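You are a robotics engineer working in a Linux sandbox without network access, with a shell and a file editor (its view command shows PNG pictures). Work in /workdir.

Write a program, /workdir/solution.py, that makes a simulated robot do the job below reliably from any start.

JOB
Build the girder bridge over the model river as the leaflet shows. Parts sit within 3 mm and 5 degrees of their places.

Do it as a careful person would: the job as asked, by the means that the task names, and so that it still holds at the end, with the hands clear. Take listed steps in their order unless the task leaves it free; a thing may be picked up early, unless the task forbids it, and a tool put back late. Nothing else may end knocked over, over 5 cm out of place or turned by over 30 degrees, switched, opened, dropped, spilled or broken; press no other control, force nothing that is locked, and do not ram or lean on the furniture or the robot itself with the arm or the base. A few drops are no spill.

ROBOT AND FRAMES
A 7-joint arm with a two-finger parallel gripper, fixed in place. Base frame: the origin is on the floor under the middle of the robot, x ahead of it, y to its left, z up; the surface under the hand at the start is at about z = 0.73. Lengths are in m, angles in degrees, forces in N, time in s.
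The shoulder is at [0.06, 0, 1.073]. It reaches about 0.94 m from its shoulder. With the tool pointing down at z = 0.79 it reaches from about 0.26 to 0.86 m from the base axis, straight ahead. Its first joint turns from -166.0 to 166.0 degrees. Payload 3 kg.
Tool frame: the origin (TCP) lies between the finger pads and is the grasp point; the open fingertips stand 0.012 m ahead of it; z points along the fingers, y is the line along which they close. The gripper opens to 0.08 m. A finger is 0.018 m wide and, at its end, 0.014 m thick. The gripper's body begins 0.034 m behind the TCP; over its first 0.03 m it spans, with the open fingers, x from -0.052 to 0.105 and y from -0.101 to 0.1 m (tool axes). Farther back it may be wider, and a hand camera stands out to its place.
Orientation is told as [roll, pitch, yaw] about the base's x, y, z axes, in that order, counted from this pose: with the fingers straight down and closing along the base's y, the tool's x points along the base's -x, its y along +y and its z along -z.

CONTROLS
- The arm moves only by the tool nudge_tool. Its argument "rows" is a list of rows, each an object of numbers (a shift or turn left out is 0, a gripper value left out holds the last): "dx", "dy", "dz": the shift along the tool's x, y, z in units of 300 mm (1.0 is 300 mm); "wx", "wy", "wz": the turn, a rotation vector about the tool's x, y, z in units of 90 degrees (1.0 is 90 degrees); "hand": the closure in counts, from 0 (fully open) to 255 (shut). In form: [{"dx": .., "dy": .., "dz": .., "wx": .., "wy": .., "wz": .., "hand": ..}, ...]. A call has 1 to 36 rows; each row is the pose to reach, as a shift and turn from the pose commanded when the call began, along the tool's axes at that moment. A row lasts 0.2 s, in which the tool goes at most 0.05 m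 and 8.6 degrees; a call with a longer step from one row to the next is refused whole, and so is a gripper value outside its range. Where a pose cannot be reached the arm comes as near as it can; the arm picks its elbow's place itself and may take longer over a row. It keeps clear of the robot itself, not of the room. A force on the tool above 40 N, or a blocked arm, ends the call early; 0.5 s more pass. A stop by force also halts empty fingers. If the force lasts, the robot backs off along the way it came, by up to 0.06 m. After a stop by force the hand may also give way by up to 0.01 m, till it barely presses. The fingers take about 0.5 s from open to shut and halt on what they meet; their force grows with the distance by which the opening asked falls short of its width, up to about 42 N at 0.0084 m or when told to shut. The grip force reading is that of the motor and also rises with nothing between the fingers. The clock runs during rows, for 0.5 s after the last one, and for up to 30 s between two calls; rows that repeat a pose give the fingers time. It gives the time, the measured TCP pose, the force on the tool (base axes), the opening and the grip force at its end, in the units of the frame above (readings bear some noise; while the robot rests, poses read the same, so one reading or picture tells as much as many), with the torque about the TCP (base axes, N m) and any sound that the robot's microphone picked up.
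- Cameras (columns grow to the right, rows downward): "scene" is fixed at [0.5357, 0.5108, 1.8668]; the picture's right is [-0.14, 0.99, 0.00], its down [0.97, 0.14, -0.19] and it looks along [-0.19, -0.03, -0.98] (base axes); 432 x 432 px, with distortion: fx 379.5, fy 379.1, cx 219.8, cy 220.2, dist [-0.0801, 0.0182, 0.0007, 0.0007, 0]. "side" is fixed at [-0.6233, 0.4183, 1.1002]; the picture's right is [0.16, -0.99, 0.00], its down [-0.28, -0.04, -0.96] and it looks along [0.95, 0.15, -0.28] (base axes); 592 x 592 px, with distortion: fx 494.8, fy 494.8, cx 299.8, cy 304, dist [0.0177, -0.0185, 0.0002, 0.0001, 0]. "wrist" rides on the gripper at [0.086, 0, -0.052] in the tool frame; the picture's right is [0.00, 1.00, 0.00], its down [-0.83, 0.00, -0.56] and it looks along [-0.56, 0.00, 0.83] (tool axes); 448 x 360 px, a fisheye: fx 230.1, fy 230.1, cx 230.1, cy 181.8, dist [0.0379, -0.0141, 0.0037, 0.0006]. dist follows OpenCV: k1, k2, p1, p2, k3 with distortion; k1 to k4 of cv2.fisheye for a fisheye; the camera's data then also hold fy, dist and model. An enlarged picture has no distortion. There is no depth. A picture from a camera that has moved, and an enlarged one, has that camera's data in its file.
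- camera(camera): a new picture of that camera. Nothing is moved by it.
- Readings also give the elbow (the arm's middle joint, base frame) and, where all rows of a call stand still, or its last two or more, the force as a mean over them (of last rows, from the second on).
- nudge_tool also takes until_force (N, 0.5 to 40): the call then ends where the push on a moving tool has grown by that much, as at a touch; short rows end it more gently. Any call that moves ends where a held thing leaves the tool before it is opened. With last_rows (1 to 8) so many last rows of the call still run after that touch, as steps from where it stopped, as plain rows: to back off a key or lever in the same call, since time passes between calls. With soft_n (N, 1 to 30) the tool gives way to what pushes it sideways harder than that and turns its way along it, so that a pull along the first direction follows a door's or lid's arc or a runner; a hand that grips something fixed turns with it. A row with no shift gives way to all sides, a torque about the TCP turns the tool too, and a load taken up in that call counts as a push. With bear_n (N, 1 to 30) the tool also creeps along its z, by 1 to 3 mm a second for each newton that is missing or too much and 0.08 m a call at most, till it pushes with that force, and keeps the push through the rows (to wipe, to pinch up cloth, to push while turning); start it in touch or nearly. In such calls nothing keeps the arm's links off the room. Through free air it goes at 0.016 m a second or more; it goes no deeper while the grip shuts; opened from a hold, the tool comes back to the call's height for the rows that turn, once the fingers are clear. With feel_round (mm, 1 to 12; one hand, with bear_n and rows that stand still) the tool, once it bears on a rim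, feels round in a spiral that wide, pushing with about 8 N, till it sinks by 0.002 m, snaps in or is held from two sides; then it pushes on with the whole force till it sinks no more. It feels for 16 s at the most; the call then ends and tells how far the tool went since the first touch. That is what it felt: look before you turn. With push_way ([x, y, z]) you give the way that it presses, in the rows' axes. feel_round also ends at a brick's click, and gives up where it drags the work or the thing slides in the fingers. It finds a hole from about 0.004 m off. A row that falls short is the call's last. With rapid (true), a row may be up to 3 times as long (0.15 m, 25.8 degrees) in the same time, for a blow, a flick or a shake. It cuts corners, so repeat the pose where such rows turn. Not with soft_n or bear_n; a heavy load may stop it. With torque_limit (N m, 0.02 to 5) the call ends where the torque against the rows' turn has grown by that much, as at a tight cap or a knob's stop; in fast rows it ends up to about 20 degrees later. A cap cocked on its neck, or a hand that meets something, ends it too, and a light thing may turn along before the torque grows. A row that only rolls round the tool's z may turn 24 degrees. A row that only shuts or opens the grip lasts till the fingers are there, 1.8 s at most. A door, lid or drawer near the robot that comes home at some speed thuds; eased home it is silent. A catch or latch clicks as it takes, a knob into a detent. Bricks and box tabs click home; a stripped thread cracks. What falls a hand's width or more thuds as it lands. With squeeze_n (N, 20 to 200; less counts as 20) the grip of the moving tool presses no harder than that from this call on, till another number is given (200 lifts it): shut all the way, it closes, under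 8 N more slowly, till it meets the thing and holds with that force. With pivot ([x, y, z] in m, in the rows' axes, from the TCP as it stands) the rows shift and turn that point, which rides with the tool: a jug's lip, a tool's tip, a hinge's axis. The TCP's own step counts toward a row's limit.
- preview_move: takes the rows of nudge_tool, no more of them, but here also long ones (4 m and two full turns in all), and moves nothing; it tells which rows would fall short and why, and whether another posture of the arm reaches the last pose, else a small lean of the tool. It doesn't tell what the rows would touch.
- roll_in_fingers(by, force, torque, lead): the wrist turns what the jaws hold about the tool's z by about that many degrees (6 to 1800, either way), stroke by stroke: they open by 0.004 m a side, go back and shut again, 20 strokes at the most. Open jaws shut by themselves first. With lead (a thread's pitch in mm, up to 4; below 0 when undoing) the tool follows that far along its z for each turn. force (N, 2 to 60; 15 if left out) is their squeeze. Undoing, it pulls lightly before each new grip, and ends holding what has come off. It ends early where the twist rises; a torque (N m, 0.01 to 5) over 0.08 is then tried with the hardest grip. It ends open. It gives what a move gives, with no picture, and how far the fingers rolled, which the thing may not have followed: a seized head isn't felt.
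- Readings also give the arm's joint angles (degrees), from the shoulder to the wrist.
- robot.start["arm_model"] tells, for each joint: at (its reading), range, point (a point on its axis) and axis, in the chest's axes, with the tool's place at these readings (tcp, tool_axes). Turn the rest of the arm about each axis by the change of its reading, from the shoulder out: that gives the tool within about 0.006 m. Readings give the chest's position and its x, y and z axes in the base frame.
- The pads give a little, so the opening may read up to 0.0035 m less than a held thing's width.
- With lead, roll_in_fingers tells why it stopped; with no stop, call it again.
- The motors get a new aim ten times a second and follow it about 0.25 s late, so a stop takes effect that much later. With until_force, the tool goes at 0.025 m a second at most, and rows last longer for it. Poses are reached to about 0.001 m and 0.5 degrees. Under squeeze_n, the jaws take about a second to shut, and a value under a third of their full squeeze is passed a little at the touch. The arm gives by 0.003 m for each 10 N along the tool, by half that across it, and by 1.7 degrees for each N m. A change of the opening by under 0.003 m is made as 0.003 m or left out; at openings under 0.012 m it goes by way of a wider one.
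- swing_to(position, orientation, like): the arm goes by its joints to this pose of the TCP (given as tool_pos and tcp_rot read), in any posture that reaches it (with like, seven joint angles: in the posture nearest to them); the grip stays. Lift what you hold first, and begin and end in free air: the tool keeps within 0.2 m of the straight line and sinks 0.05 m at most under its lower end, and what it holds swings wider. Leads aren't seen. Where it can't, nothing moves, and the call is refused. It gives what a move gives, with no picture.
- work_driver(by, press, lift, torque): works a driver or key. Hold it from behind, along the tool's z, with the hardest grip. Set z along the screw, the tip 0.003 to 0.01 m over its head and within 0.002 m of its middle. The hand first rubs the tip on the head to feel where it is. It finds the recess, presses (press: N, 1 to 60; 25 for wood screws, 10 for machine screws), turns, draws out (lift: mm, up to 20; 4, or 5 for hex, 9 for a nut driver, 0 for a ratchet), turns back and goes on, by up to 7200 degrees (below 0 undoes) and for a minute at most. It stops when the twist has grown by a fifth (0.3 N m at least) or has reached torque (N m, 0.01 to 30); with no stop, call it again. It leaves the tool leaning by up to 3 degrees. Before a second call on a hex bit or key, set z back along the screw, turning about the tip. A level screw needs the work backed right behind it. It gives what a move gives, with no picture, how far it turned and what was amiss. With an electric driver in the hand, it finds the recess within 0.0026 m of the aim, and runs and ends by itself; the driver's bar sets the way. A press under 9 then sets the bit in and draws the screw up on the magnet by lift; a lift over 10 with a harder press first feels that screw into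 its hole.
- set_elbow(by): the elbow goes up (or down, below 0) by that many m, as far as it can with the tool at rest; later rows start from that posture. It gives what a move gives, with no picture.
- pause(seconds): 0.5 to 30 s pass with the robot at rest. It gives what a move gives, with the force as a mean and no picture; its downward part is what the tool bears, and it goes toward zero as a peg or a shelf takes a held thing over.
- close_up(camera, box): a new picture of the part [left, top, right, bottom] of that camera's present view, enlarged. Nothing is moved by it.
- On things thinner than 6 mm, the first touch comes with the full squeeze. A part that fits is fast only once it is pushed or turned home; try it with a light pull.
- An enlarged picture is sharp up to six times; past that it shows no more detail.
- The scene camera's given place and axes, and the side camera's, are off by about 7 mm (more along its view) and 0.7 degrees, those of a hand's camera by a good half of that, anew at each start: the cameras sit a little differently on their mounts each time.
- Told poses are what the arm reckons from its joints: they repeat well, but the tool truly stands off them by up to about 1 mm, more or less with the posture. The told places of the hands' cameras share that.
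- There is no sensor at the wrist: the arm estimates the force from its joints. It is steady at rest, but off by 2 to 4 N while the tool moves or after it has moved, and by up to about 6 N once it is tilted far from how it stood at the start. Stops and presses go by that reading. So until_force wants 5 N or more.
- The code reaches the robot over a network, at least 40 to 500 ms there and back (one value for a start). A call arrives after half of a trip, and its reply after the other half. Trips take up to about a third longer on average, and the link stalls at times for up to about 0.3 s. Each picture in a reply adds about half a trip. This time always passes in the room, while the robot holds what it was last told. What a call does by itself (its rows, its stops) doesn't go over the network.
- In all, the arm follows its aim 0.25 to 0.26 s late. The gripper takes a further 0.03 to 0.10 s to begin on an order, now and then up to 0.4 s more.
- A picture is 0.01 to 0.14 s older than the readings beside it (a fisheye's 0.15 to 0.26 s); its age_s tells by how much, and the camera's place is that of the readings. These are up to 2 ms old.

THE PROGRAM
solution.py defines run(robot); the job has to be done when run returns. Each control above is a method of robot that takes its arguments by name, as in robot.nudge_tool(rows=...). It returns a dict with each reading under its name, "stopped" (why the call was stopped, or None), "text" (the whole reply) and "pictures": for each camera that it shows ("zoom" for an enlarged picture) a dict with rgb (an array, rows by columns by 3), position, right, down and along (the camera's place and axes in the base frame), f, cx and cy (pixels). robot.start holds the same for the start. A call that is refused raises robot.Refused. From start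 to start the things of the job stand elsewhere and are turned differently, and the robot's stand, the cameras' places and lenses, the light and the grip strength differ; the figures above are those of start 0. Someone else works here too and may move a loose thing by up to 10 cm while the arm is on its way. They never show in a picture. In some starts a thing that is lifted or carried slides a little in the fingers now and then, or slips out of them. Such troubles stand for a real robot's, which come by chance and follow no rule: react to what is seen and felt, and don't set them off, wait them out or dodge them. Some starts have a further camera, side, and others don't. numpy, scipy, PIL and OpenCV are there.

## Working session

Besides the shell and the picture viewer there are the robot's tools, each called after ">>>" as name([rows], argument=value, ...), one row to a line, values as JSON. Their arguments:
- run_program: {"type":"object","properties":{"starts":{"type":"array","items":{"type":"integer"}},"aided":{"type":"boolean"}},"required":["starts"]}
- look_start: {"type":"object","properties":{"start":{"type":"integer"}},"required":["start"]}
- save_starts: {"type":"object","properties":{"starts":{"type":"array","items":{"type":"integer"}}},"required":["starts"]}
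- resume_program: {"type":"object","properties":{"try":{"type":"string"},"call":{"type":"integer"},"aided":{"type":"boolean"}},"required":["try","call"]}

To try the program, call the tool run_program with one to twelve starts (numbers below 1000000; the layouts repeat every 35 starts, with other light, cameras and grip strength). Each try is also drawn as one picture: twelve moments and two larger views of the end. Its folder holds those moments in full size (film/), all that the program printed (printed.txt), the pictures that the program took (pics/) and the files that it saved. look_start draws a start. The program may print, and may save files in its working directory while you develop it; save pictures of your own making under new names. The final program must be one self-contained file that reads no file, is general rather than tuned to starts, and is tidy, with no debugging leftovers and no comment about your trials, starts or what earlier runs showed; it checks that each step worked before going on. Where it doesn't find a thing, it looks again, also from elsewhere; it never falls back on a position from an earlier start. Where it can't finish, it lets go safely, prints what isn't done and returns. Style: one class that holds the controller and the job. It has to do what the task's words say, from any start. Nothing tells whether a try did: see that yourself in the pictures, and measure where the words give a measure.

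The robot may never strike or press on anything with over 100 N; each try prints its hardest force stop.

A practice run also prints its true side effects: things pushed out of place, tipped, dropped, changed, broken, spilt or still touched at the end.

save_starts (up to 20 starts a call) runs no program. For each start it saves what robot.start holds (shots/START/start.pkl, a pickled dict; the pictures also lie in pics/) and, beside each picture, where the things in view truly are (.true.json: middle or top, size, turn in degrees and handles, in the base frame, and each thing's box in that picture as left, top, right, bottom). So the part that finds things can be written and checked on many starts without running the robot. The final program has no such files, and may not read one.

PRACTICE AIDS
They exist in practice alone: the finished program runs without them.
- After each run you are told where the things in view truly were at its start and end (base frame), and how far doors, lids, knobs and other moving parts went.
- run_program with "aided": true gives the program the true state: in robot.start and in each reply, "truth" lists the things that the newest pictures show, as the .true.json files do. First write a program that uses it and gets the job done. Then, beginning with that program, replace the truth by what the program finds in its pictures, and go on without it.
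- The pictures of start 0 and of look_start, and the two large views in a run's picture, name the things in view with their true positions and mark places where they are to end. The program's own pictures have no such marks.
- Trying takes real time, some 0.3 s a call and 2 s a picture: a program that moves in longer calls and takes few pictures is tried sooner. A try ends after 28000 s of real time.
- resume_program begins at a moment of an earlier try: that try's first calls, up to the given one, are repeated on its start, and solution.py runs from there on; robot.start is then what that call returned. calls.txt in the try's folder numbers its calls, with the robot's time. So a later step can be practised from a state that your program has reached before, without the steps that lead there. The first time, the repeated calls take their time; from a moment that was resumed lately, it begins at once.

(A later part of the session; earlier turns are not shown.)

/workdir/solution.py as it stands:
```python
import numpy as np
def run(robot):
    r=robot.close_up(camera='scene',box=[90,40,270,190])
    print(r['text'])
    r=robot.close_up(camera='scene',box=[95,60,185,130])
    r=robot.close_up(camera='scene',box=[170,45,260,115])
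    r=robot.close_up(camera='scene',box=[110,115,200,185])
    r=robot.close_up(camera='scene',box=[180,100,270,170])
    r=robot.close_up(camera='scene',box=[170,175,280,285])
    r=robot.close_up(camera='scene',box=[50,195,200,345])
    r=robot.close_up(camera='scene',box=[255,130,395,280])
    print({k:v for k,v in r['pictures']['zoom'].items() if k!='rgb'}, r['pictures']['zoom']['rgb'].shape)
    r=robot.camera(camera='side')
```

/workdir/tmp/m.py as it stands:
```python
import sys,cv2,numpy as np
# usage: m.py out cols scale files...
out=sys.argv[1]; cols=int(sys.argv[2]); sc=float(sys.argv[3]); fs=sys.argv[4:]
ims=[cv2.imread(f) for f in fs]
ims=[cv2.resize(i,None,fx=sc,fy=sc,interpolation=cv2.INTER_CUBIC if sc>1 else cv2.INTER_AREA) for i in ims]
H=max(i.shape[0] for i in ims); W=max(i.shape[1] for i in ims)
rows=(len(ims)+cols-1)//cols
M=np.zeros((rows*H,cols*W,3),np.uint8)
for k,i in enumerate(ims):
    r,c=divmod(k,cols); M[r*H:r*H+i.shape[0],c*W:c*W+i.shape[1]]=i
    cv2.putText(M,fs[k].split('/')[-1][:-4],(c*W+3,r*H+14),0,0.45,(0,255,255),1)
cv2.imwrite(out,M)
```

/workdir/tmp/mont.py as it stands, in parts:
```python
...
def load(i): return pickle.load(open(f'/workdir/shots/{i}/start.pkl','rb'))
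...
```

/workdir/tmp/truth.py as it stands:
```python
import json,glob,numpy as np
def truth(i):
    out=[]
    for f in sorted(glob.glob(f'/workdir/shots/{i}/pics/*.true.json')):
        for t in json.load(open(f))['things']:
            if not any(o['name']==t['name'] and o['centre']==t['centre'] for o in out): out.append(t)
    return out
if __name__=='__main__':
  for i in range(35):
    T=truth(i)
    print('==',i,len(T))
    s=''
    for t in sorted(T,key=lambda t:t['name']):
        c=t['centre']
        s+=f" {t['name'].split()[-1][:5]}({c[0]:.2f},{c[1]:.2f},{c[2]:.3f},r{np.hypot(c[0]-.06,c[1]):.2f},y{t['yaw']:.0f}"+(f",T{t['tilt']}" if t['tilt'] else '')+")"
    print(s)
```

View /workdir/tmp/a.png

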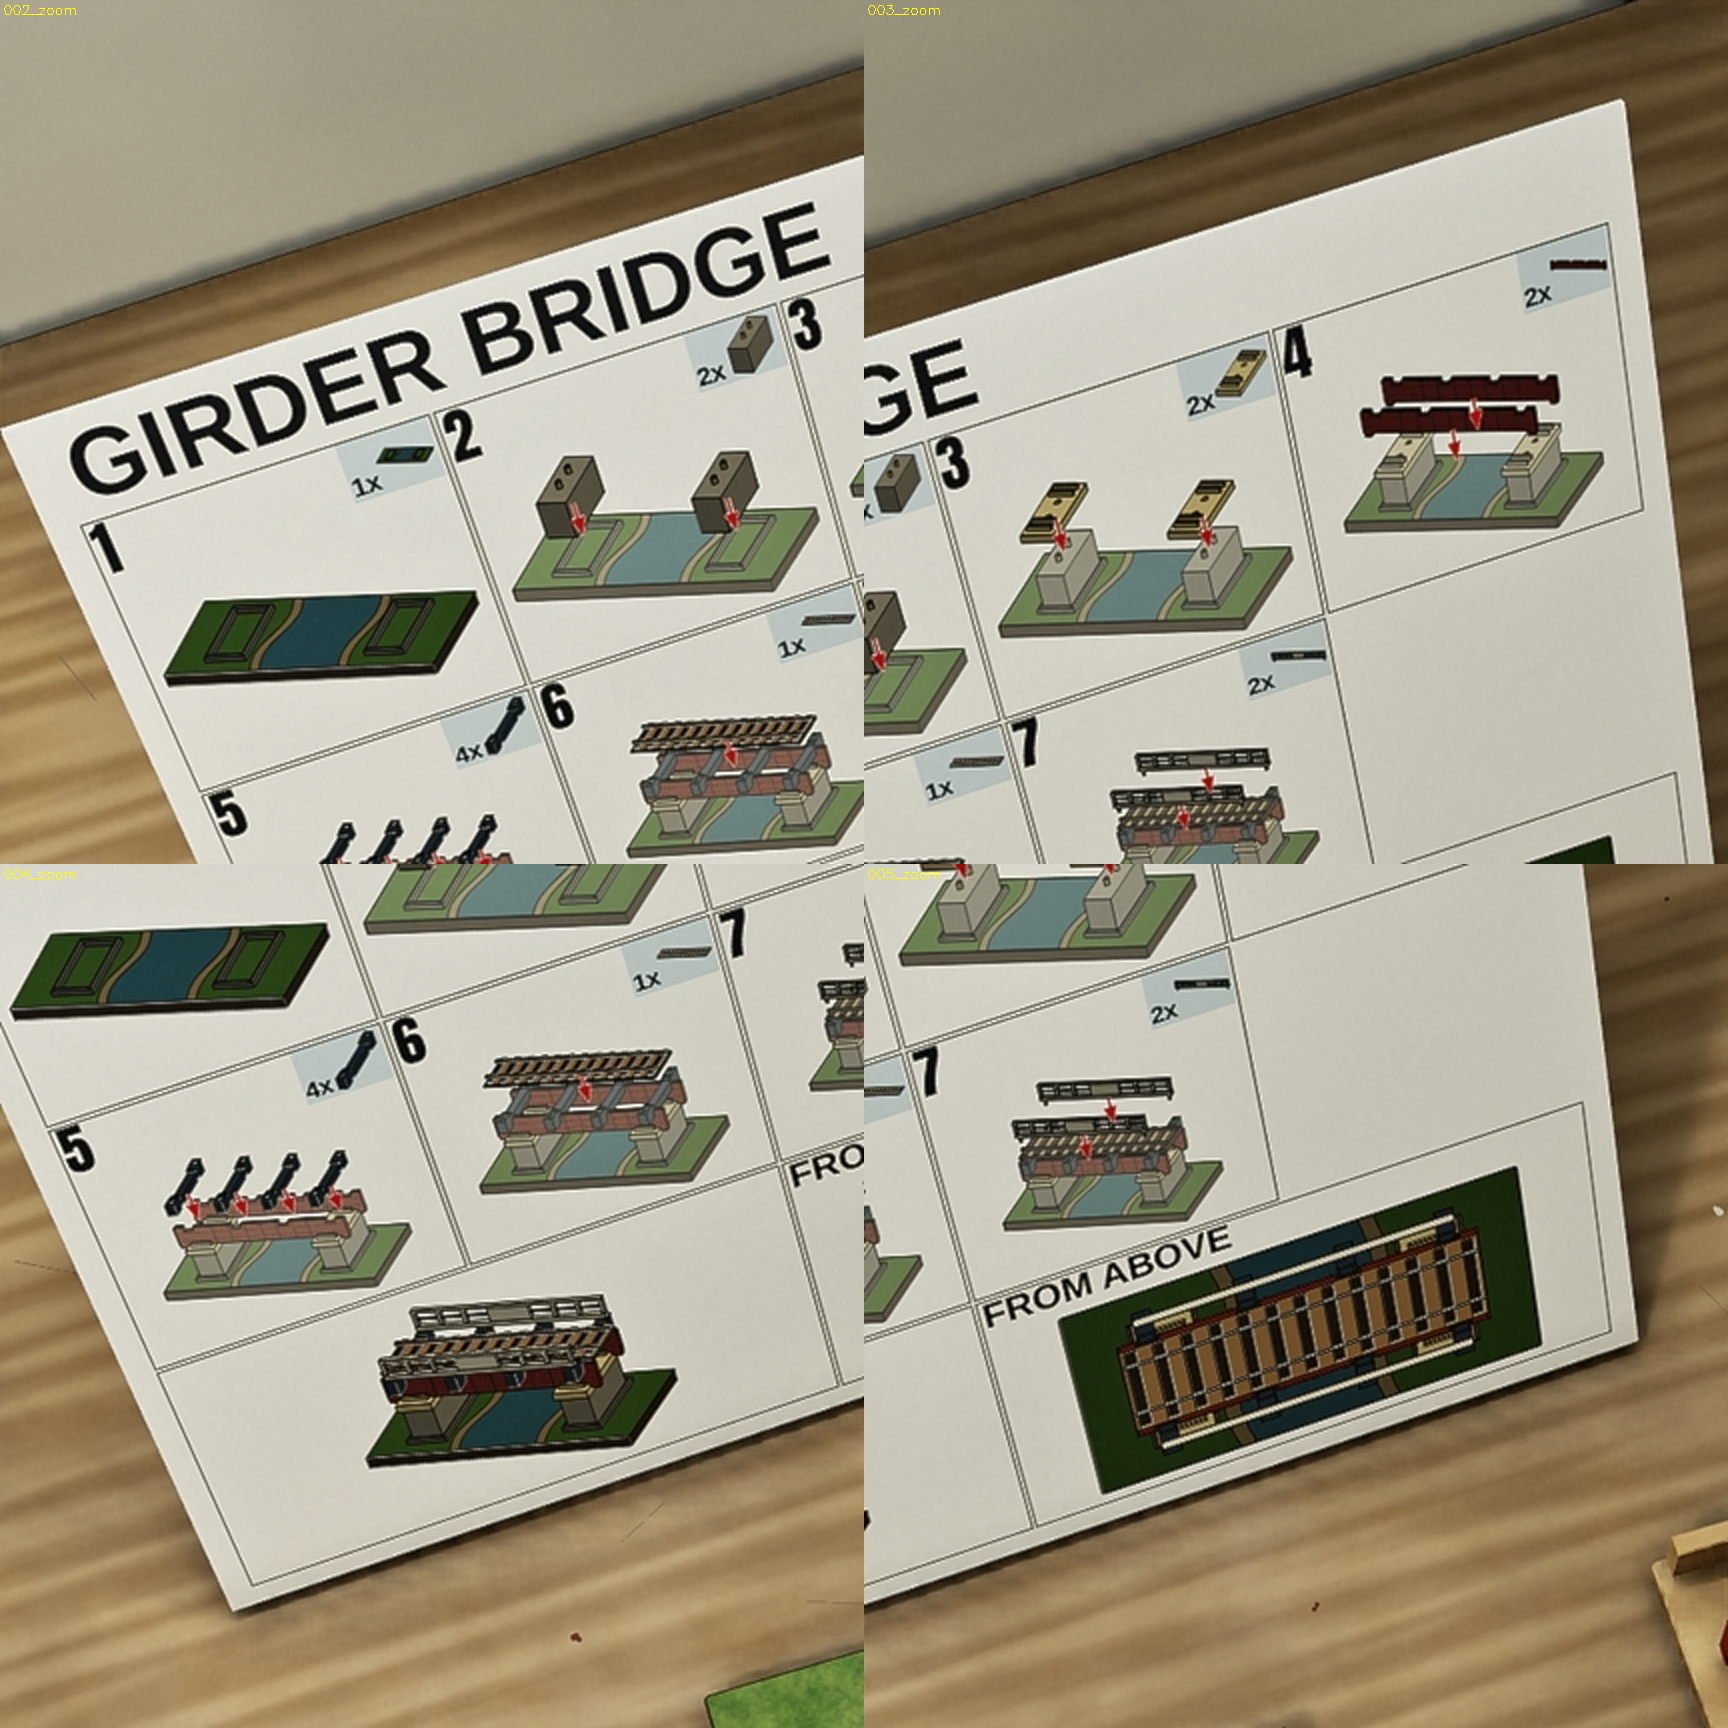

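View /workdir/tmp/b.png

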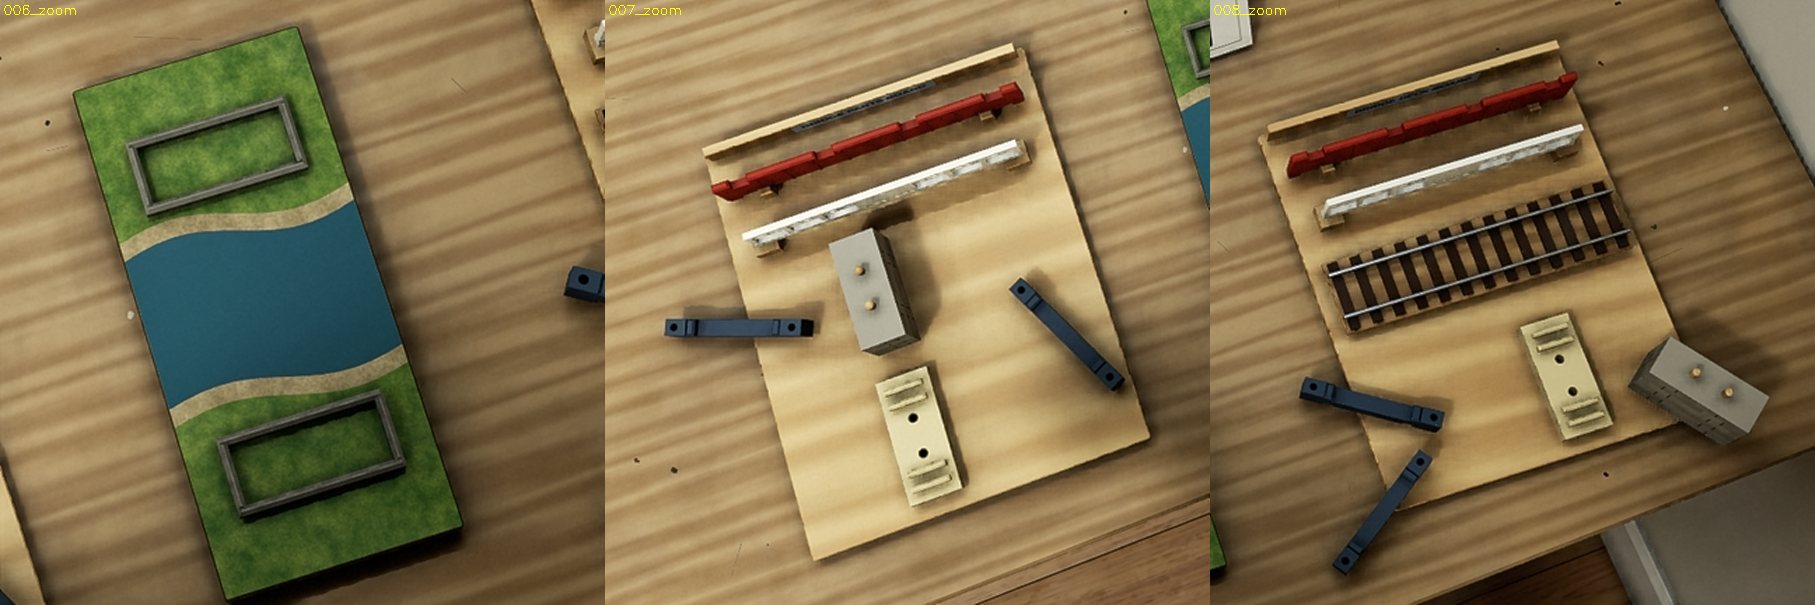

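```bash
cd /workdir; mkdir -p dev; cat > dev/explib.py <<'E'
import numpy as np, pickle, time, os
from scipy.spatial.transform import Rotation as Rot
R0=np.diag([-1.,1.,-1.])
def ori(yaw,pitch=0,roll=0): return Rot.from_euler('xyz',[roll,pitch,yaw],degrees=True).as_matrix()@R0
class Arm:
    def __init__(s,robot):
        s.r=robot; s.take(robot.start); s.shots=[]; s.cp=s.p.copy(); s.cR=s.R.copy()
    def take(s,r):
        s.last=r; s.p=np.array(r['tool_pos']); s.R=Rot.from_euler('xyz',r['tcp_rot'],degrees=True).as_matrix()@R0
        return r
    def move(s,p,R,hand=None,step=0.04,turn=8,hold=0,**kw):
        p=np.array(p,float)
        while True:
            d=s.cR.T@(p-s.cp); w=Rot.from_matrix(s.cR.T@R).as_rotvec(degrees=True)
            n=max(1,int(np.ceil(max(np.linalg.norm(d)/step,np.linalg.norm(w)/turn))))
            m=min(n,36-hold); rows=[]
            for k in list(range(1,m+1))+[m]*hold:
                a=d*k/n/0.3; b=w*k/n/90
                row=dict(dx=a[0],dy=a[1],dz=a[2],wx=b[0],wy=b[1],wz=b[2])
                if hand is not None: row['hand']=hand
                rows.append({k:float(v) for k,v in row.items()})
            t=time.time(); r=s.take(s.r.nudge_tool(rows=rows,**kw)); s.dt=time.time()-t
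            s.cp=s.cp+s.cR@d*m/n; s.cR=s.cR@Rot.from_rotvec(w*m/n,degrees=True).as_matrix()
            if r['stopped']: s.cp=s.p.copy(); s.cR=s.R.copy(); print('STOP',r['stopped']); return r
            if m==n: return r
    def swing(s,p,R,like=None):
        e=Rot.from_matrix(R@R0).as_euler('xyz',degrees=True)
        kw={} if like is None else dict(like=like)
        r=s.take(s.r.swing_to(position=[float(v) for v in p],orientation=[float(v) for v in e],**kw)); s.cp=np.array(p,float); s.cR=R.copy(); return r
    def keep(s,pic,tag):
        s.shots.append(dict(tag=tag,pic=pic,p=s.p.copy(),R=s.R.copy(),width=s.last['width'],q=s.last['joint angles']))
    def wrist(s,tag=''):
        r=s.r.camera(camera='wrist'); s.wp=r['pictures']['wrist']; s.keep(s.wp,tag); return s.wp
    def px(s,X):
        c=s.wp; M=np.array([c['right'],c['down'],c['along']]); v=M@(np.array(X)-c['position'])
        rr=np.hypot(v[0],v[1]); th=np.arctan2(rr,v[2]); k=c['dist']; td=th*(1+k[0]*th**2+k[1]*th**4+k[2]*th**6+k[3]*th**8)
        return np.array([c['cx']+c['f']*td*v[0]/rr,c['cy']+c['fy']*td*v[1]/rr])
    def zoom(s,box,tag='',cam='wrist'):
        r=s.r.close_up(camera=cam,box=[int(v) for v in box]); s.keep(r['pictures']['zoom'],tag); return r
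    def zoom_at(s,X,half,tag=''):
        u=s.px(X); return s.zoom([max(0,u[0]-half),max(0,u[1]-half*.8),min(448,u[0]+half),min(360,u[1]+half*.8)],tag)
    def look_at(s,X,yaw,dist,pitch=0):
        R=Rot.from_euler('z',yaw,degrees=True).as_matrix()@ori(0,pitch)
        cam=np.array([.086,0,-.052]); al=np.array([-.5610,0,.8278])
        p=np.array(X)-R@(cam+al*dist); return p,R
    def save(s): pickle.dump(s.shots,open('shots.pkl','wb'))
E
cat dev/explib.py > solution.py; cat >> solution.py <<'E'
def run(robot):
    print(os.getcwd(), os.path.exists('/workdir/dev'))
    a=Arm(robot); T=robot.start['truth']; print(type(T), str(T)[:600])
    r=a.move(a.p+[0.1,0,0.0],ori(20)); print(r['text'],list(r['pictures']),a.dt, list(r))
    p,R=a.look_at([0.442,0.447,0.745],45,0.28); r=a.move(p,R); print(p,r['text'],a.dt)
    t=time.time(); a.wrist('base'); print('cam',time.time()-t)
    t=time.time(); r=a.zoom([100,60,350,300],'base'); print('zoom',time.time()-t,r['text'],{k:v for k,v in r['pictures']['zoom'].items() if k!='rgb'},r['pictures']['zoom']['rgb'].shape)
    r=a.zoom([0,200,200,360],'corner'); print(r['text'],{k:v for k,v in r['pictures']['zoom'].items() if k!='rgb'},r['pictures']['zoom']['rgb'].shape)
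    r=a.zoom([130,230,330,330],'wide'); print(r['text'],{k:v for k,v in r['pictures']['zoom'].items() if k!='rgb'},r['pictures']['zoom']['rgb'].shape)
    r=a.move(p,R,hand=255); print(r['text'])
    a.wrist('shut')
    r=a.zoom([170,230,290,330],'shut'); print(r['text'],{k:v for k,v in r['pictures']['zoom'].items() if k!='rgb'},r['pictures']['zoom']['rgb'].shape)
    r=robot.preview_move(rows=[dict(dz=0.3),dict(dx=-2.)]); print(r['text'],list(r))
    t=time.time();r=a.swing(p+[0,0,0.05],ori(100)); print(r['text'],time.time()-t)
    a.save()
E
```

```text
(no output)
```

>>> run_program(starts=[1], aided=true)

```text
start 1: the program ran to its end; ended at 8 s after 11 calls; force stops 0; side effects: none; picture: runs/004_start1/film.png
truly, at the start (base frame, m): river base middle [0.442, 0.447, 0.742], turned -138.0 degrees; stone pier middle [0.218, 0.664, 0.765], turned 135.0 degrees; pier cap middle [0.141, 0.592, 0.746], turned -46.0 degrees; plate girder middle [0.315, 0.72, 0.757], turned -46.0 degrees; cross beam middle [0.155, 0.746, 0.747], turned 24.0 degrees; cross beam middle [0.248, 0.527, 0.748], turned -19.0 degrees; bridge railing middle [0.285, 0.691, 0.758], turned -46.0 degrees; stone pier middle [0.631, 0.039, 0.765], turned 170.0 degrees; pier cap middle [0.609, 0.128, 0.746], turned -48.0 degrees; plate girder middle [0.749, 0.292, 0.757], turned -48.0 degrees; cross beam middle [0.528, 0.252, 0.748], turned -171.0 degrees; cross beam middle [0.457, 0.215, 0.746], turned -105.0 degrees; bridge railing middle [0.718, 0.264, 0.758], turned -48.0 degrees; track deck middle [0.669, 0.221, 0.747], turned -48.0 degrees; bridge parts board middle [0.232, 0.639, 0.743], turned -46.0 degrees
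truly, at the end (base frame, m): river base middle [0.442, 0.447, 0.742], turned -138.0 degrees; stone pier middle [0.218, 0.664, 0.765], turned 135.0 degrees; pier cap middle [0.141, 0.592, 0.746], turned -46.0 degrees; plate girder middle [0.315, 0.72, 0.757], turned -46.0 degrees; cross beam middle [0.155, 0.746, 0.747], turned 24.0 degrees; cross beam middle [0.248, 0.527, 0.748], turned -19.0 degrees; bridge railing middle [0.285, 0.691, 0.758], turned -46.0 degrees; stone pier middle [0.631, 0.039, 0.765], turned 170.0 degrees; pier cap middle [0.609, 0.128, 0.746], turned -48.0 degrees; plate girder middle [0.749, 0.292, 0.757], turned -48.0 degrees; cross beam middle [0.528, 0.252, 0.748], turned -171.0 degrees; cross beam middle [0.457, 0.215, 0.746], turned -105.0 degrees; bridge railing middle [0.718, 0.264, 0.758], turned -48.0 degrees; track deck middle [0.669, 0.221, 0.747], turned -48.0 degrees; bridge parts board middle [0.232, 0.639, 0.743], turned -46.0 degrees; bridge deck board middle [0.663, 0.215, 0.743], turned -48.0 degrees
0.6, 133.2, -1.9, 39.6, 6.4]
elbow: [0.1439, 0.0889, 1.3759]
joints allow a turn about the tool's z of: [110.0, -220.0]
chest position: [0.0, -0.0, 1.0729]
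chest axes: [[1.0, -0.0001, 0.0], [0.0001, 1.0, 0.0], [0.0, 0.0, 1.0]] 3.639281988143921
cam 1.2758264541625977
zoom 0.9503788948059082 1.47 times; it has an f, cx and cy of its own {'position': array([0.3315, 0.3358, 0.9771]), 'right': array([-7.067e-01,  7.076e-01,  5.000e-04]), 'down': array([0.5863, 0.5852, 0.5603]), 'along': array([ 0.3962,  0.3962, -0.8283]), 'f': 338.6, 'cx': 235.0, 'cy': 227.7, 'age_s': 0.169} (448, 448, 3)
0.94 times; it has an f, cx and cy of its own {'position': array([0.3314, 0.3358, 0.9771]), 'right': array([-7.064e-01,  7.078e-01,  4.000e-04]), 'down': array([0.5864, 0.5849, 0.5603]), 'along': array([ 0.3964,  0.396 , -0.8283]), 'f': 217.0, 'cx': 465.1, 'cy': -17.5, 'age_s': 0.186} (448, 448, 3)
1.82 times; it has an f, cx and cy of its own {'position': array([0.3314, 0.3358, 0.9771]), 'right': array([-7.063e-01,  7.080e-01,  4.000e-04]), 'down': array([0.5866, 0.5848, 0.5603]), 'along': array([ 0.3964,  0.3959, -0.8283]), 'f': 418.7, 'cx': 224.0, 'cy': 13.3, 'age_s': 0.183} (448, 448, 3)
t: 5.5
tool_pos: [0.3918, 0.3971, 0.9243]
tcp_rot: [0.1, 0.1, 45.0]
wrist_force: [2.4, 2.1, -0.5]
mean force: [2.44, 2.06, -0.56]
torque: [-0.25, 0.39, 0.09]
width: 0.0
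finger_force: 21.6
joint angles: [39.4, 7.5, 10.6, 133.2, -2.0, 39.5, 6.5]
elbow: [0.1439, 0.0889, 1.3759]
joints allow a turn about the tool's z of: [110.0, -220.0]
chest position: [-0.0001, -0.0, 1.0729]
chest axes: [[1.0, 0.0, 0.0], [0.0, 1.0, 0.0], [0.0, 0.0, 1.0]]
3.18 times; it has an f, cx and cy of its own {'position': array([0.3313, 0.3358, 0.9771]), 'right': array([-7.061e-01,  7.081e-01,  4.000e-04]), 'down': array([0.5867, 0.5848, 0.5602]), 'along': array([ 0.3964,  0.3958, -0.8284]), 'f': 731.5, 'cx': 224.2, 'cy': -130.6, 'age_s': 0.176} (448, 448, 3)
would fall short: row 2 (row 2: the arm is stretched; short by 0.313 m and 0.0 degrees; no clear posture reaches the last pose from here) ['stopped', 'text', 'would fall short', 'truth', 'pictures']
t: 8.0
tool_pos: [0.3918, 0.397, 0.9749]
tcp_rot: [0.0, -0.1, 100.0]
wrist_force: [2.8, 1.5, 0.2]
torque: [-0.08, 0.53, -0.11]
width: 0.0
finger_force: 21.7
joint angles: [36.1, 2.1, 14.0, 131.4, -0.6, 46.6, -49.4]
elbow: [0.1219, 0.0702, 1.3861]
chest position: [-0.0001, -0.0, 1.0729]
chest axes: [[1.0, 0.0, 0.0], [0.0, 1.0, 0.0], [0.0, 0.0, 1.0]] 3.0269973278045654
```

```bash
cd /workdir; head -c 2500 runs/004_start1/printed.txt; ls runs/004_start1 runs/004_start1/pics; cat runs/004_start1/calls.txt; python3 tmp/m.py tmp/a.png 3 1.2 $(ls runs/004_start1/pics/*.png | grep -v 000_)
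```

```text
/workdir/runs/004_start1 True
<class 'list'> [{'name': 'river base', 'centre': [0.442, 0.447, 0.742], 'size': [0.29, 0.13, 0.024], 'yaw': -138.0, 'tilt': 0, 'foot_top_z': [0.73, 0.754]}, {'name': 'stone pier', 'centre': [0.218, 0.664, 0.765], 'size': [0.032, 0.08, 0.055], 'yaw': 135.0, 'tilt': 0, 'foot_top_z': [0.738, 0.793]}, {'name': 'pier cap', 'centre': [0.141, 0.592, 0.746], 'size': [0.038, 0.09, 0.017], 'yaw': -46.0, 'tilt': 0, 'foot_top_z': [0.738, 0.755]}, {'name': 'plate girder', 'centre': [0.315, 0.72, 0.757], 'size': [0.23, 0.006, 0.038], 'yaw': -46.0, 'tilt': 0, 'foot_top_z': [0.738, 0.776]}, {'name': 'cross beam', 'centre': 
t: 1.2
tool_pos: [0.1137, 0.4646, 0.9884]
tcp_rot: [0.1, 0.2, 20.1]
wrist_force: [0.9, 1.7, 0.4]
torque: [-0.3, 0.18, 0.07]
width: 0.0801
finger_force: 0.0
joint angles: [56.3, -8.0, 26.9, 140.1, 5.3, 47.1, 59.4]
elbow: [0.045, 0.0449, 1.3961]
joints allow a turn about the tool's z of: [60.0, -270.0]
chest position: [-0.0001, -0.0, 1.0729]
chest axes: [[1.0, 0.0, 0.0], [0.0, 1.0, -0.0001], [0.0, 0.0001, 1.0]] [] 1.756861686706543 ['stopped', 'text', 't', 'tool_pos', 'tcp_rot', 'wrist_force', 'torque', 'width', 'finger_force', 'joint angles', 'elbow', "joints allow a turn about the tool's z of", 'chest position', 'chest axes', 'truth', 'pictures']
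[0.39173885 0.39673885 0.924784  ] t: 3.5
tool_pos: [0.3919, 0.397, 0.9243]
tcp_rot: [0.1, 0.2, 45.0]
wrist_force: [2.4, 2.2, -0.6]
torque: [-0.26, 0.39, 0.09]
width: 0.0801
finger_force: 0.0
joint angles: [39.4, 7.5, 10.6, 133.2, -1.9, 39.6, 6.4]
elbow: [0.1439, 0.0889, 1.3759]
joints allow a turn about the tool's z of: [110.0, -220.0]
chest position: [0.0, -0.0, 1.0729]
chest axes: [[1.0, -0.0001, 0.0], [0.0001, 1.0, 0.0], [0.0, 0.0, 1.0]] 3.639281988143921
cam 1.2758264541625977
zoom 0.9503788948059082 1.47 times; it has an f, cx and cy of its own {'position': array([0.3315, 0.3358, 0.9771]), 'right': array([-7.067e-01,  7.076e-01,  5.000e-04]), 'down': array([0.5863, 0.5852, 0.5603]), 'along': array([ 0.3962,  0.3962, -0.8283]), 'f': 338.6, 'cx': 235.0, 'cy': 227.7, 'age_s': 0.169} (448, 448, 3)
0.94 times; it has an f, cx and cy of its own {'position': array([0.3314, 0.3358, 0.9771]), 'right': array([-7.064e-01,  7.078e-01,  4.000e-04]), 'down': array([0.5864, 0.5849, 0.5603]), 'along': array([ 0.3964,  0.396 , -0.8283]), 'f': 217.0, 'cx': 465.1, 'cy': -17.5, 'age_s': 0.186} (448, 448, 3)
1.82 times; it has an f, cx and cy of its own {'position': array([0.3314, 0.3358, 0.9771runs/004_start1:
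calls.txt
film
film.png
pics
printed.txt
shots.pkl
solution.py

runs/004_start1/pics:
000_scene.json
000_scene.png
000_side.json
000_side.png
000_wrist.json
000_wrist.png
003_wrist.json
003_wrist.png
004_zoom.json
004_zoom.png
005_zoom.json
005_zoom.png
006_zoom.json
006_zoom.png
009_wrist.json
009_wrist.png
010_zoom.json
010_zoom.png
1 1.2 s nudge_tool
2 3.5 s nudge_tool
3 3.6 s camera
4 3.8 s close_up
5 3.9 s close_up
6 4.1 s close_up
7 5.5 s nudge_tool
8 5.6 s camera
9 5.8 s close_up
10 5.9 s preview_move
11 8.0 s swing_to
```

View /workdir/tmp/a.png

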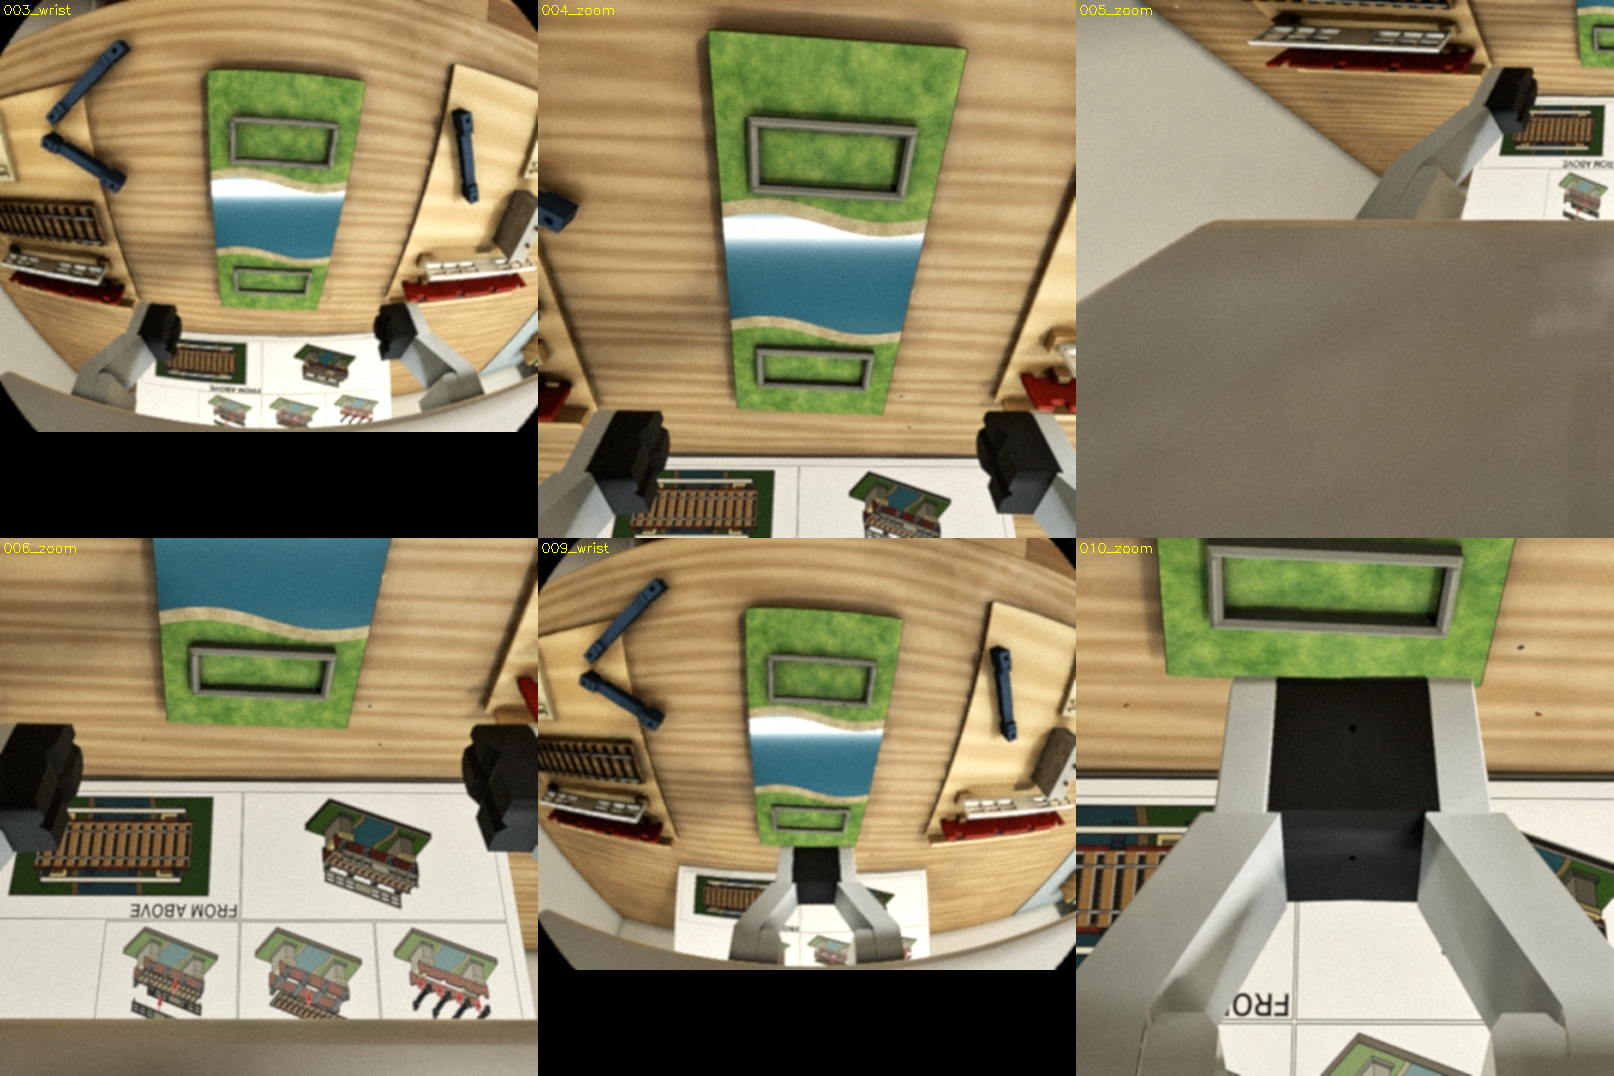

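```bash
cd /workdir; cat dev/explib.py > solution.py; cat >> solution.py <<'E'
def run(robot):
    a=Arm(robot)
    def view(tag,X,yaw,dist,pitch,zs):
        p,R=a.look_at(X,yaw,dist,pitch)
        a.move(p+[0,0,0.03],R); a.move(p,R,hold=3); a.wrist(tag)
        for Y,h in zs: a.zoom_at(Y,h,tag)
    def along(X,yaw,d,dz=0): return np.array(X)+d*np.array([np.cos(np.radians(yaw)),np.sin(np.radians(yaw)),0])+[0,0,dz]
    a.move(a.p+[0.1,0,0.0],ori(40))
    X=[0.248,0.527,0.748]
    view('beam_top',X,-19,0.16,30,[(X,80),(along(X,71,.04),35)])
    view('beam_side',X,-19,0.16,-25,[(X,80),(along(X,71,.035),35)])
    view('beam_end',X,71,0.17,-20,[(X,60)])
    X=[0.141,0.592,0.746]
    view('cap_top',X,134,0.16,30,[(X,75)])
    view('cap_side',X,134,0.16,-25,[(X,75),(along(X,44,.028),35)])
    view('cap_end',X,44,0.17,-20,[(X,60)])
    X=[0.218,0.664,0.765]
    view('pier_side',X,135,0.18,-25,[(X,75),(np.array(X)+[0,0,.024],35)])
    view('pier_top',X,135,0.18,30,[(X,75)])
    a.move(a.p+[0,0,.05],a.cR)
    X=[0.442,0.447,0.746]
    view('base_top',X,42,0.26,30,[(X,130),(along(X,42,-.08),55),(along(X,42,.08),55)])
    view('base_side',along(X,42,-.08),42,0.17,-20,[(along(X,42,-.08),75)])
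    X=[0.669,0.221,0.747]
    view('track_top',X,42,0.2,30,[(X,130),(along(X,-48,.085),45)])
    view('track_side',X,42,0.2,-25,[(X,130),(along(X,-48,.085),45),(along(X,-48,.025),45)])
    X=[0.718,0.264,0.758]
    view('rail_side',X,42,0.2,-25,[(X,130),(along(X,-48,.085),45),(X,45)])
    view('rail_top',X,42,0.2,30,[(along(X,-48,.085),45)])
    X=[0.749,0.292,0.757]
    view('gird_side',X,42,0.19,0,[(X,140),(along(X,-48,.085),45),(along(X,-48,.02),45)])
    a.move(a.p+[-0.05,0,.08],a.cR)
    X=along([0.718,0.264,0.758],-48,-0.1)
    view('rail_end',X,-48,0.16,-15,[(X,60),(along(X,42,.042),35),(along(X,42,-.065),55)])
    a.move(a.p+[0,0,.08],a.cR)
    a.save()
E
```

```text
(no output)
```

>>> run_program(starts=[1])

```text
start 1: the program ran to its end; ended at 70 s after 83 calls; force stops 0; side effects: none; picture: runs/005_start1/film.png
truly, at the start (base frame, m): river base middle [0.442, 0.447, 0.742], turned -138.0 degrees; stone pier middle [0.218, 0.664, 0.765], turned 135.0 degrees; pier cap middle [0.141, 0.592, 0.746], turned -46.0 degrees; plate girder middle [0.315, 0.72, 0.757], turned -46.0 degrees; cross beam middle [0.155, 0.746, 0.747], turned 24.0 degrees; cross beam middle [0.248, 0.527, 0.748], turned -19.0 degrees; bridge railing middle [0.285, 0.691, 0.758], turned -46.0 degrees; stone pier middle [0.631, 0.039, 0.765], turned 170.0 degrees; pier cap middle [0.609, 0.128, 0.746], turned -48.0 degrees; plate girder middle [0.749, 0.292, 0.757], turned -48.0 degrees; cross beam middle [0.528, 0.252, 0.748], turned -171.0 degrees; cross beam middle [0.457, 0.215, 0.746], turned -105.0 degrees; bridge railing middle [0.718, 0.264, 0.758], turned -48.0 degrees; track deck middle [0.669, 0.221, 0.747], turned -48.0 degrees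; bridge parts board middle [0.232, 0.639, 0.743], turned -46.0 degrees
truly, at the end (base frame, m): river base middle [0.442, 0.447, 0.742], turned -138.0 degrees; stone pier middle [0.218, 0.664, 0.765], turned 135.0 degrees; pier cap middle [0.141, 0.592, 0.746], turned -46.0 degrees; plate girder middle [0.315, 0.72, 0.757], turned -46.0 degrees; cross beam middle [0.155, 0.746, 0.747], turned 24.0 degrees; cross beam middle [0.248, 0.527, 0.748], turned -19.0 degrees; bridge railing middle [0.285, 0.691, 0.758], turned -46.0 degrees; stone pier middle [0.631, 0.039, 0.765], turned 170.0 degrees; pier cap middle [0.609, 0.128, 0.746], turned -48.0 degrees; plate girder middle [0.749, 0.292, 0.757], turned -48.0 degrees; cross beam middle [0.528, 0.252, 0.748], turned -171.0 degrees; cross beam middle [0.457, 0.215, 0.746], turned -105.0 degrees; bridge railing middle [0.718, 0.264, 0.758], turned -48.0 degrees; track deck middle [0.669, 0.221, 0.747], turned -48.0 degrees; bridge deck board middle [0.663, 0.215, 0.743], turned -48.0 degrees; bridge leaflet middle [0.689, 0.663, 0.863], turned -46.0 degrees
```

```bash
cd /workdir; cat > dev/ms.py <<'E'
import sys,cv2,numpy as np,pickle
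# usage: ms.py pkl out cols scale idx...
S=pickle.load(open(sys.argv[1],'rb'))
if len(sys.argv)==2:
    print([(i,s['tag'],'F' if 'model' in s['pic'] else int(s['pic']['f'])) for i,s in enumerate(S)]); sys.exit()
out=sys.argv[2]; cols=int(sys.argv[3]); sc=float(sys.argv[4]); idx=[int(v) for v in sys.argv[5:]]
ims=[cv2.resize(S[i]['pic']['rgb'][:,:,::-1],None,fx=sc,fy=sc,interpolation=cv2.INTER_CUBIC if sc>1 else cv2.INTER_AREA) for i in idx]
H=max(i.shape[0] for i in ims); W=max(i.shape[1] for i in ims)
rows=(len(ims)+cols-1)//cols
M=np.zeros((rows*H,cols*W,3),np.uint8)
for k,i in enumerate(ims):
    r,c=divmod(k,cols); M[r*H:r*H+i.shape[0],c*W:c*W+i.shape[1]]=i
    cv2.putText(M,f"{idx[k]} {S[idx[k]]['tag']}",(c*W+3,r*H+14),0,0.5,(0,255,255),1)
cv2.imwrite(out,M)
E
cp tmp/m.py dev/m.py; cp tmp/truth.py dev/truth.py; python3 dev/ms.py runs/005_start1/shots.pkl; python3 dev/ms.py runs/005_start1/shots.pkl tmp/a.png 4 1 1 2 4 5 7 9 11 12 14 16 17 19
```

```text
[(0, 'beam_top', 'F'), (1, 'beam_top', 604), (2, 'beam_top', 1376), (3, 'beam_side', 'F'), (4, 'beam_side', 605), (5, 'beam_side', 1395), (6, 'beam_end', 'F'), (7, 'beam_end', 829), (8, 'cap_top', 'F'), (9, 'cap_top', 651), (10, 'cap_side', 'F'), (11, 'cap_side', 651), (12, 'cap_side', 1414), (13, 'cap_end', 'F'), (14, 'cap_end', 829), (15, 'pier_side', 'F'), (16, 'pier_side', 651), (17, 'pier_side', 1437), (18, 'pier_top', 'F'), (19, 'pier_top', 650), (20, 'base_top', 'F'), (21, 'base_top', 331), (22, 'base_top', 849), (23, 'base_top', 855), (24, 'base_side', 'F'), (25, 'base_side', 651), (26, 'track_top', 'F'), (27, 'track_top', 331), (28, 'track_top', 959), (29, 'track_side', 'F'), (30, 'track_side', 331), (31, 'track_side', 955), (32, 'track_side', 1107), (33, 'rail_side', 'F'), (34, 'rail_side', 331), (35, 'rail_side',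 955), (36, 'rail_side', 1124), (37, 'rail_top', 'F'), (38, 'rail_top', 938), (39, 'gird_side', 'F'), (40, 'gird_side', 269), (41, 'gird_side', 896), (42, 'gird_side', 1076), (43, 'rail_end', 'F'), (44, 'rail_end', 638), (45, 'rail_end', 1113), (46, 'rail_end', 596)]
```

View /workdir/tmp/a.png

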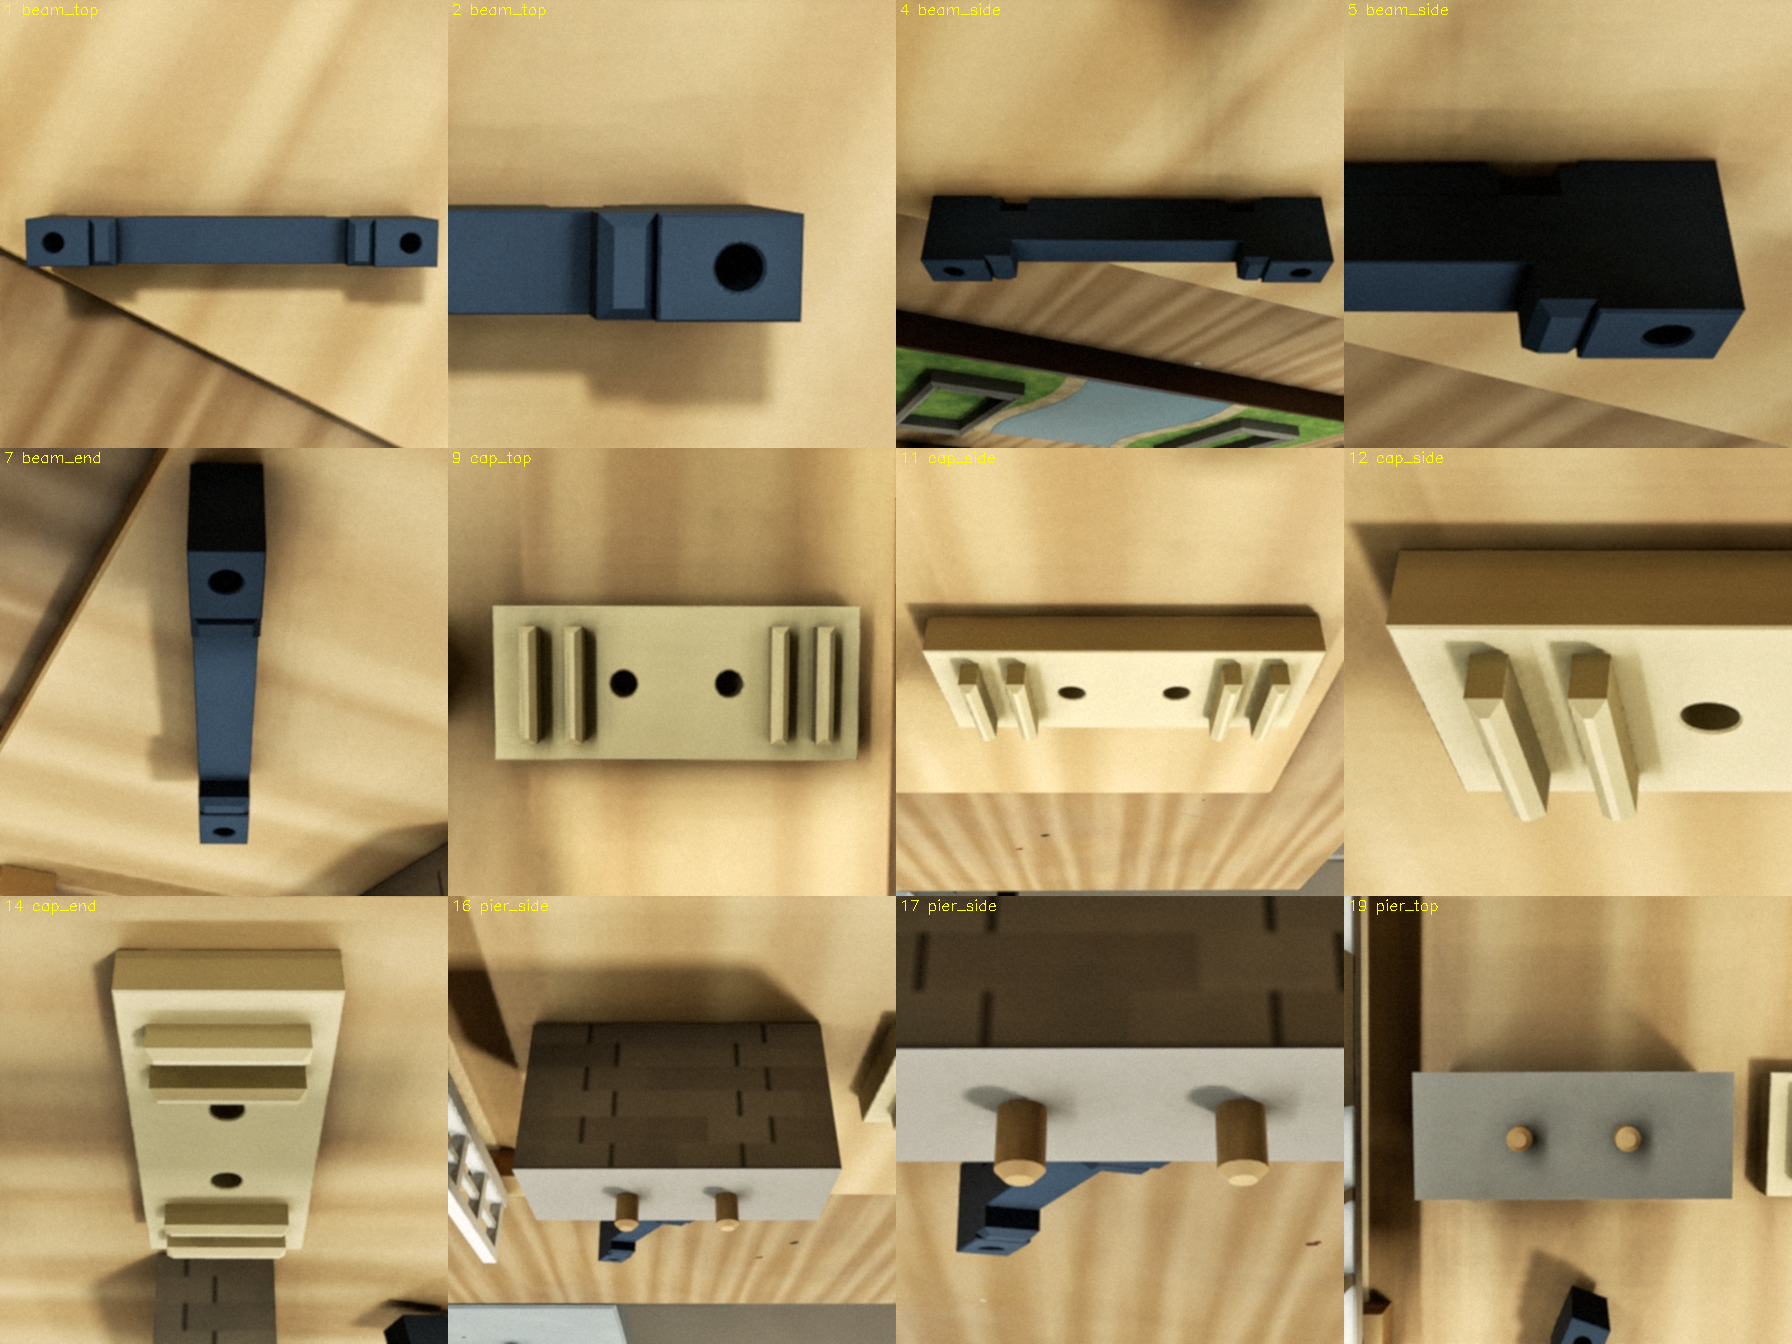

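```bash
cd /workdir; python3 dev/ms.py runs/005_start1/shots.pkl tmp/a.png 4 1 21 22 25 27 28 30 31 34 35 36 38 40 41 42 44 45
```

```text
(no output)
```

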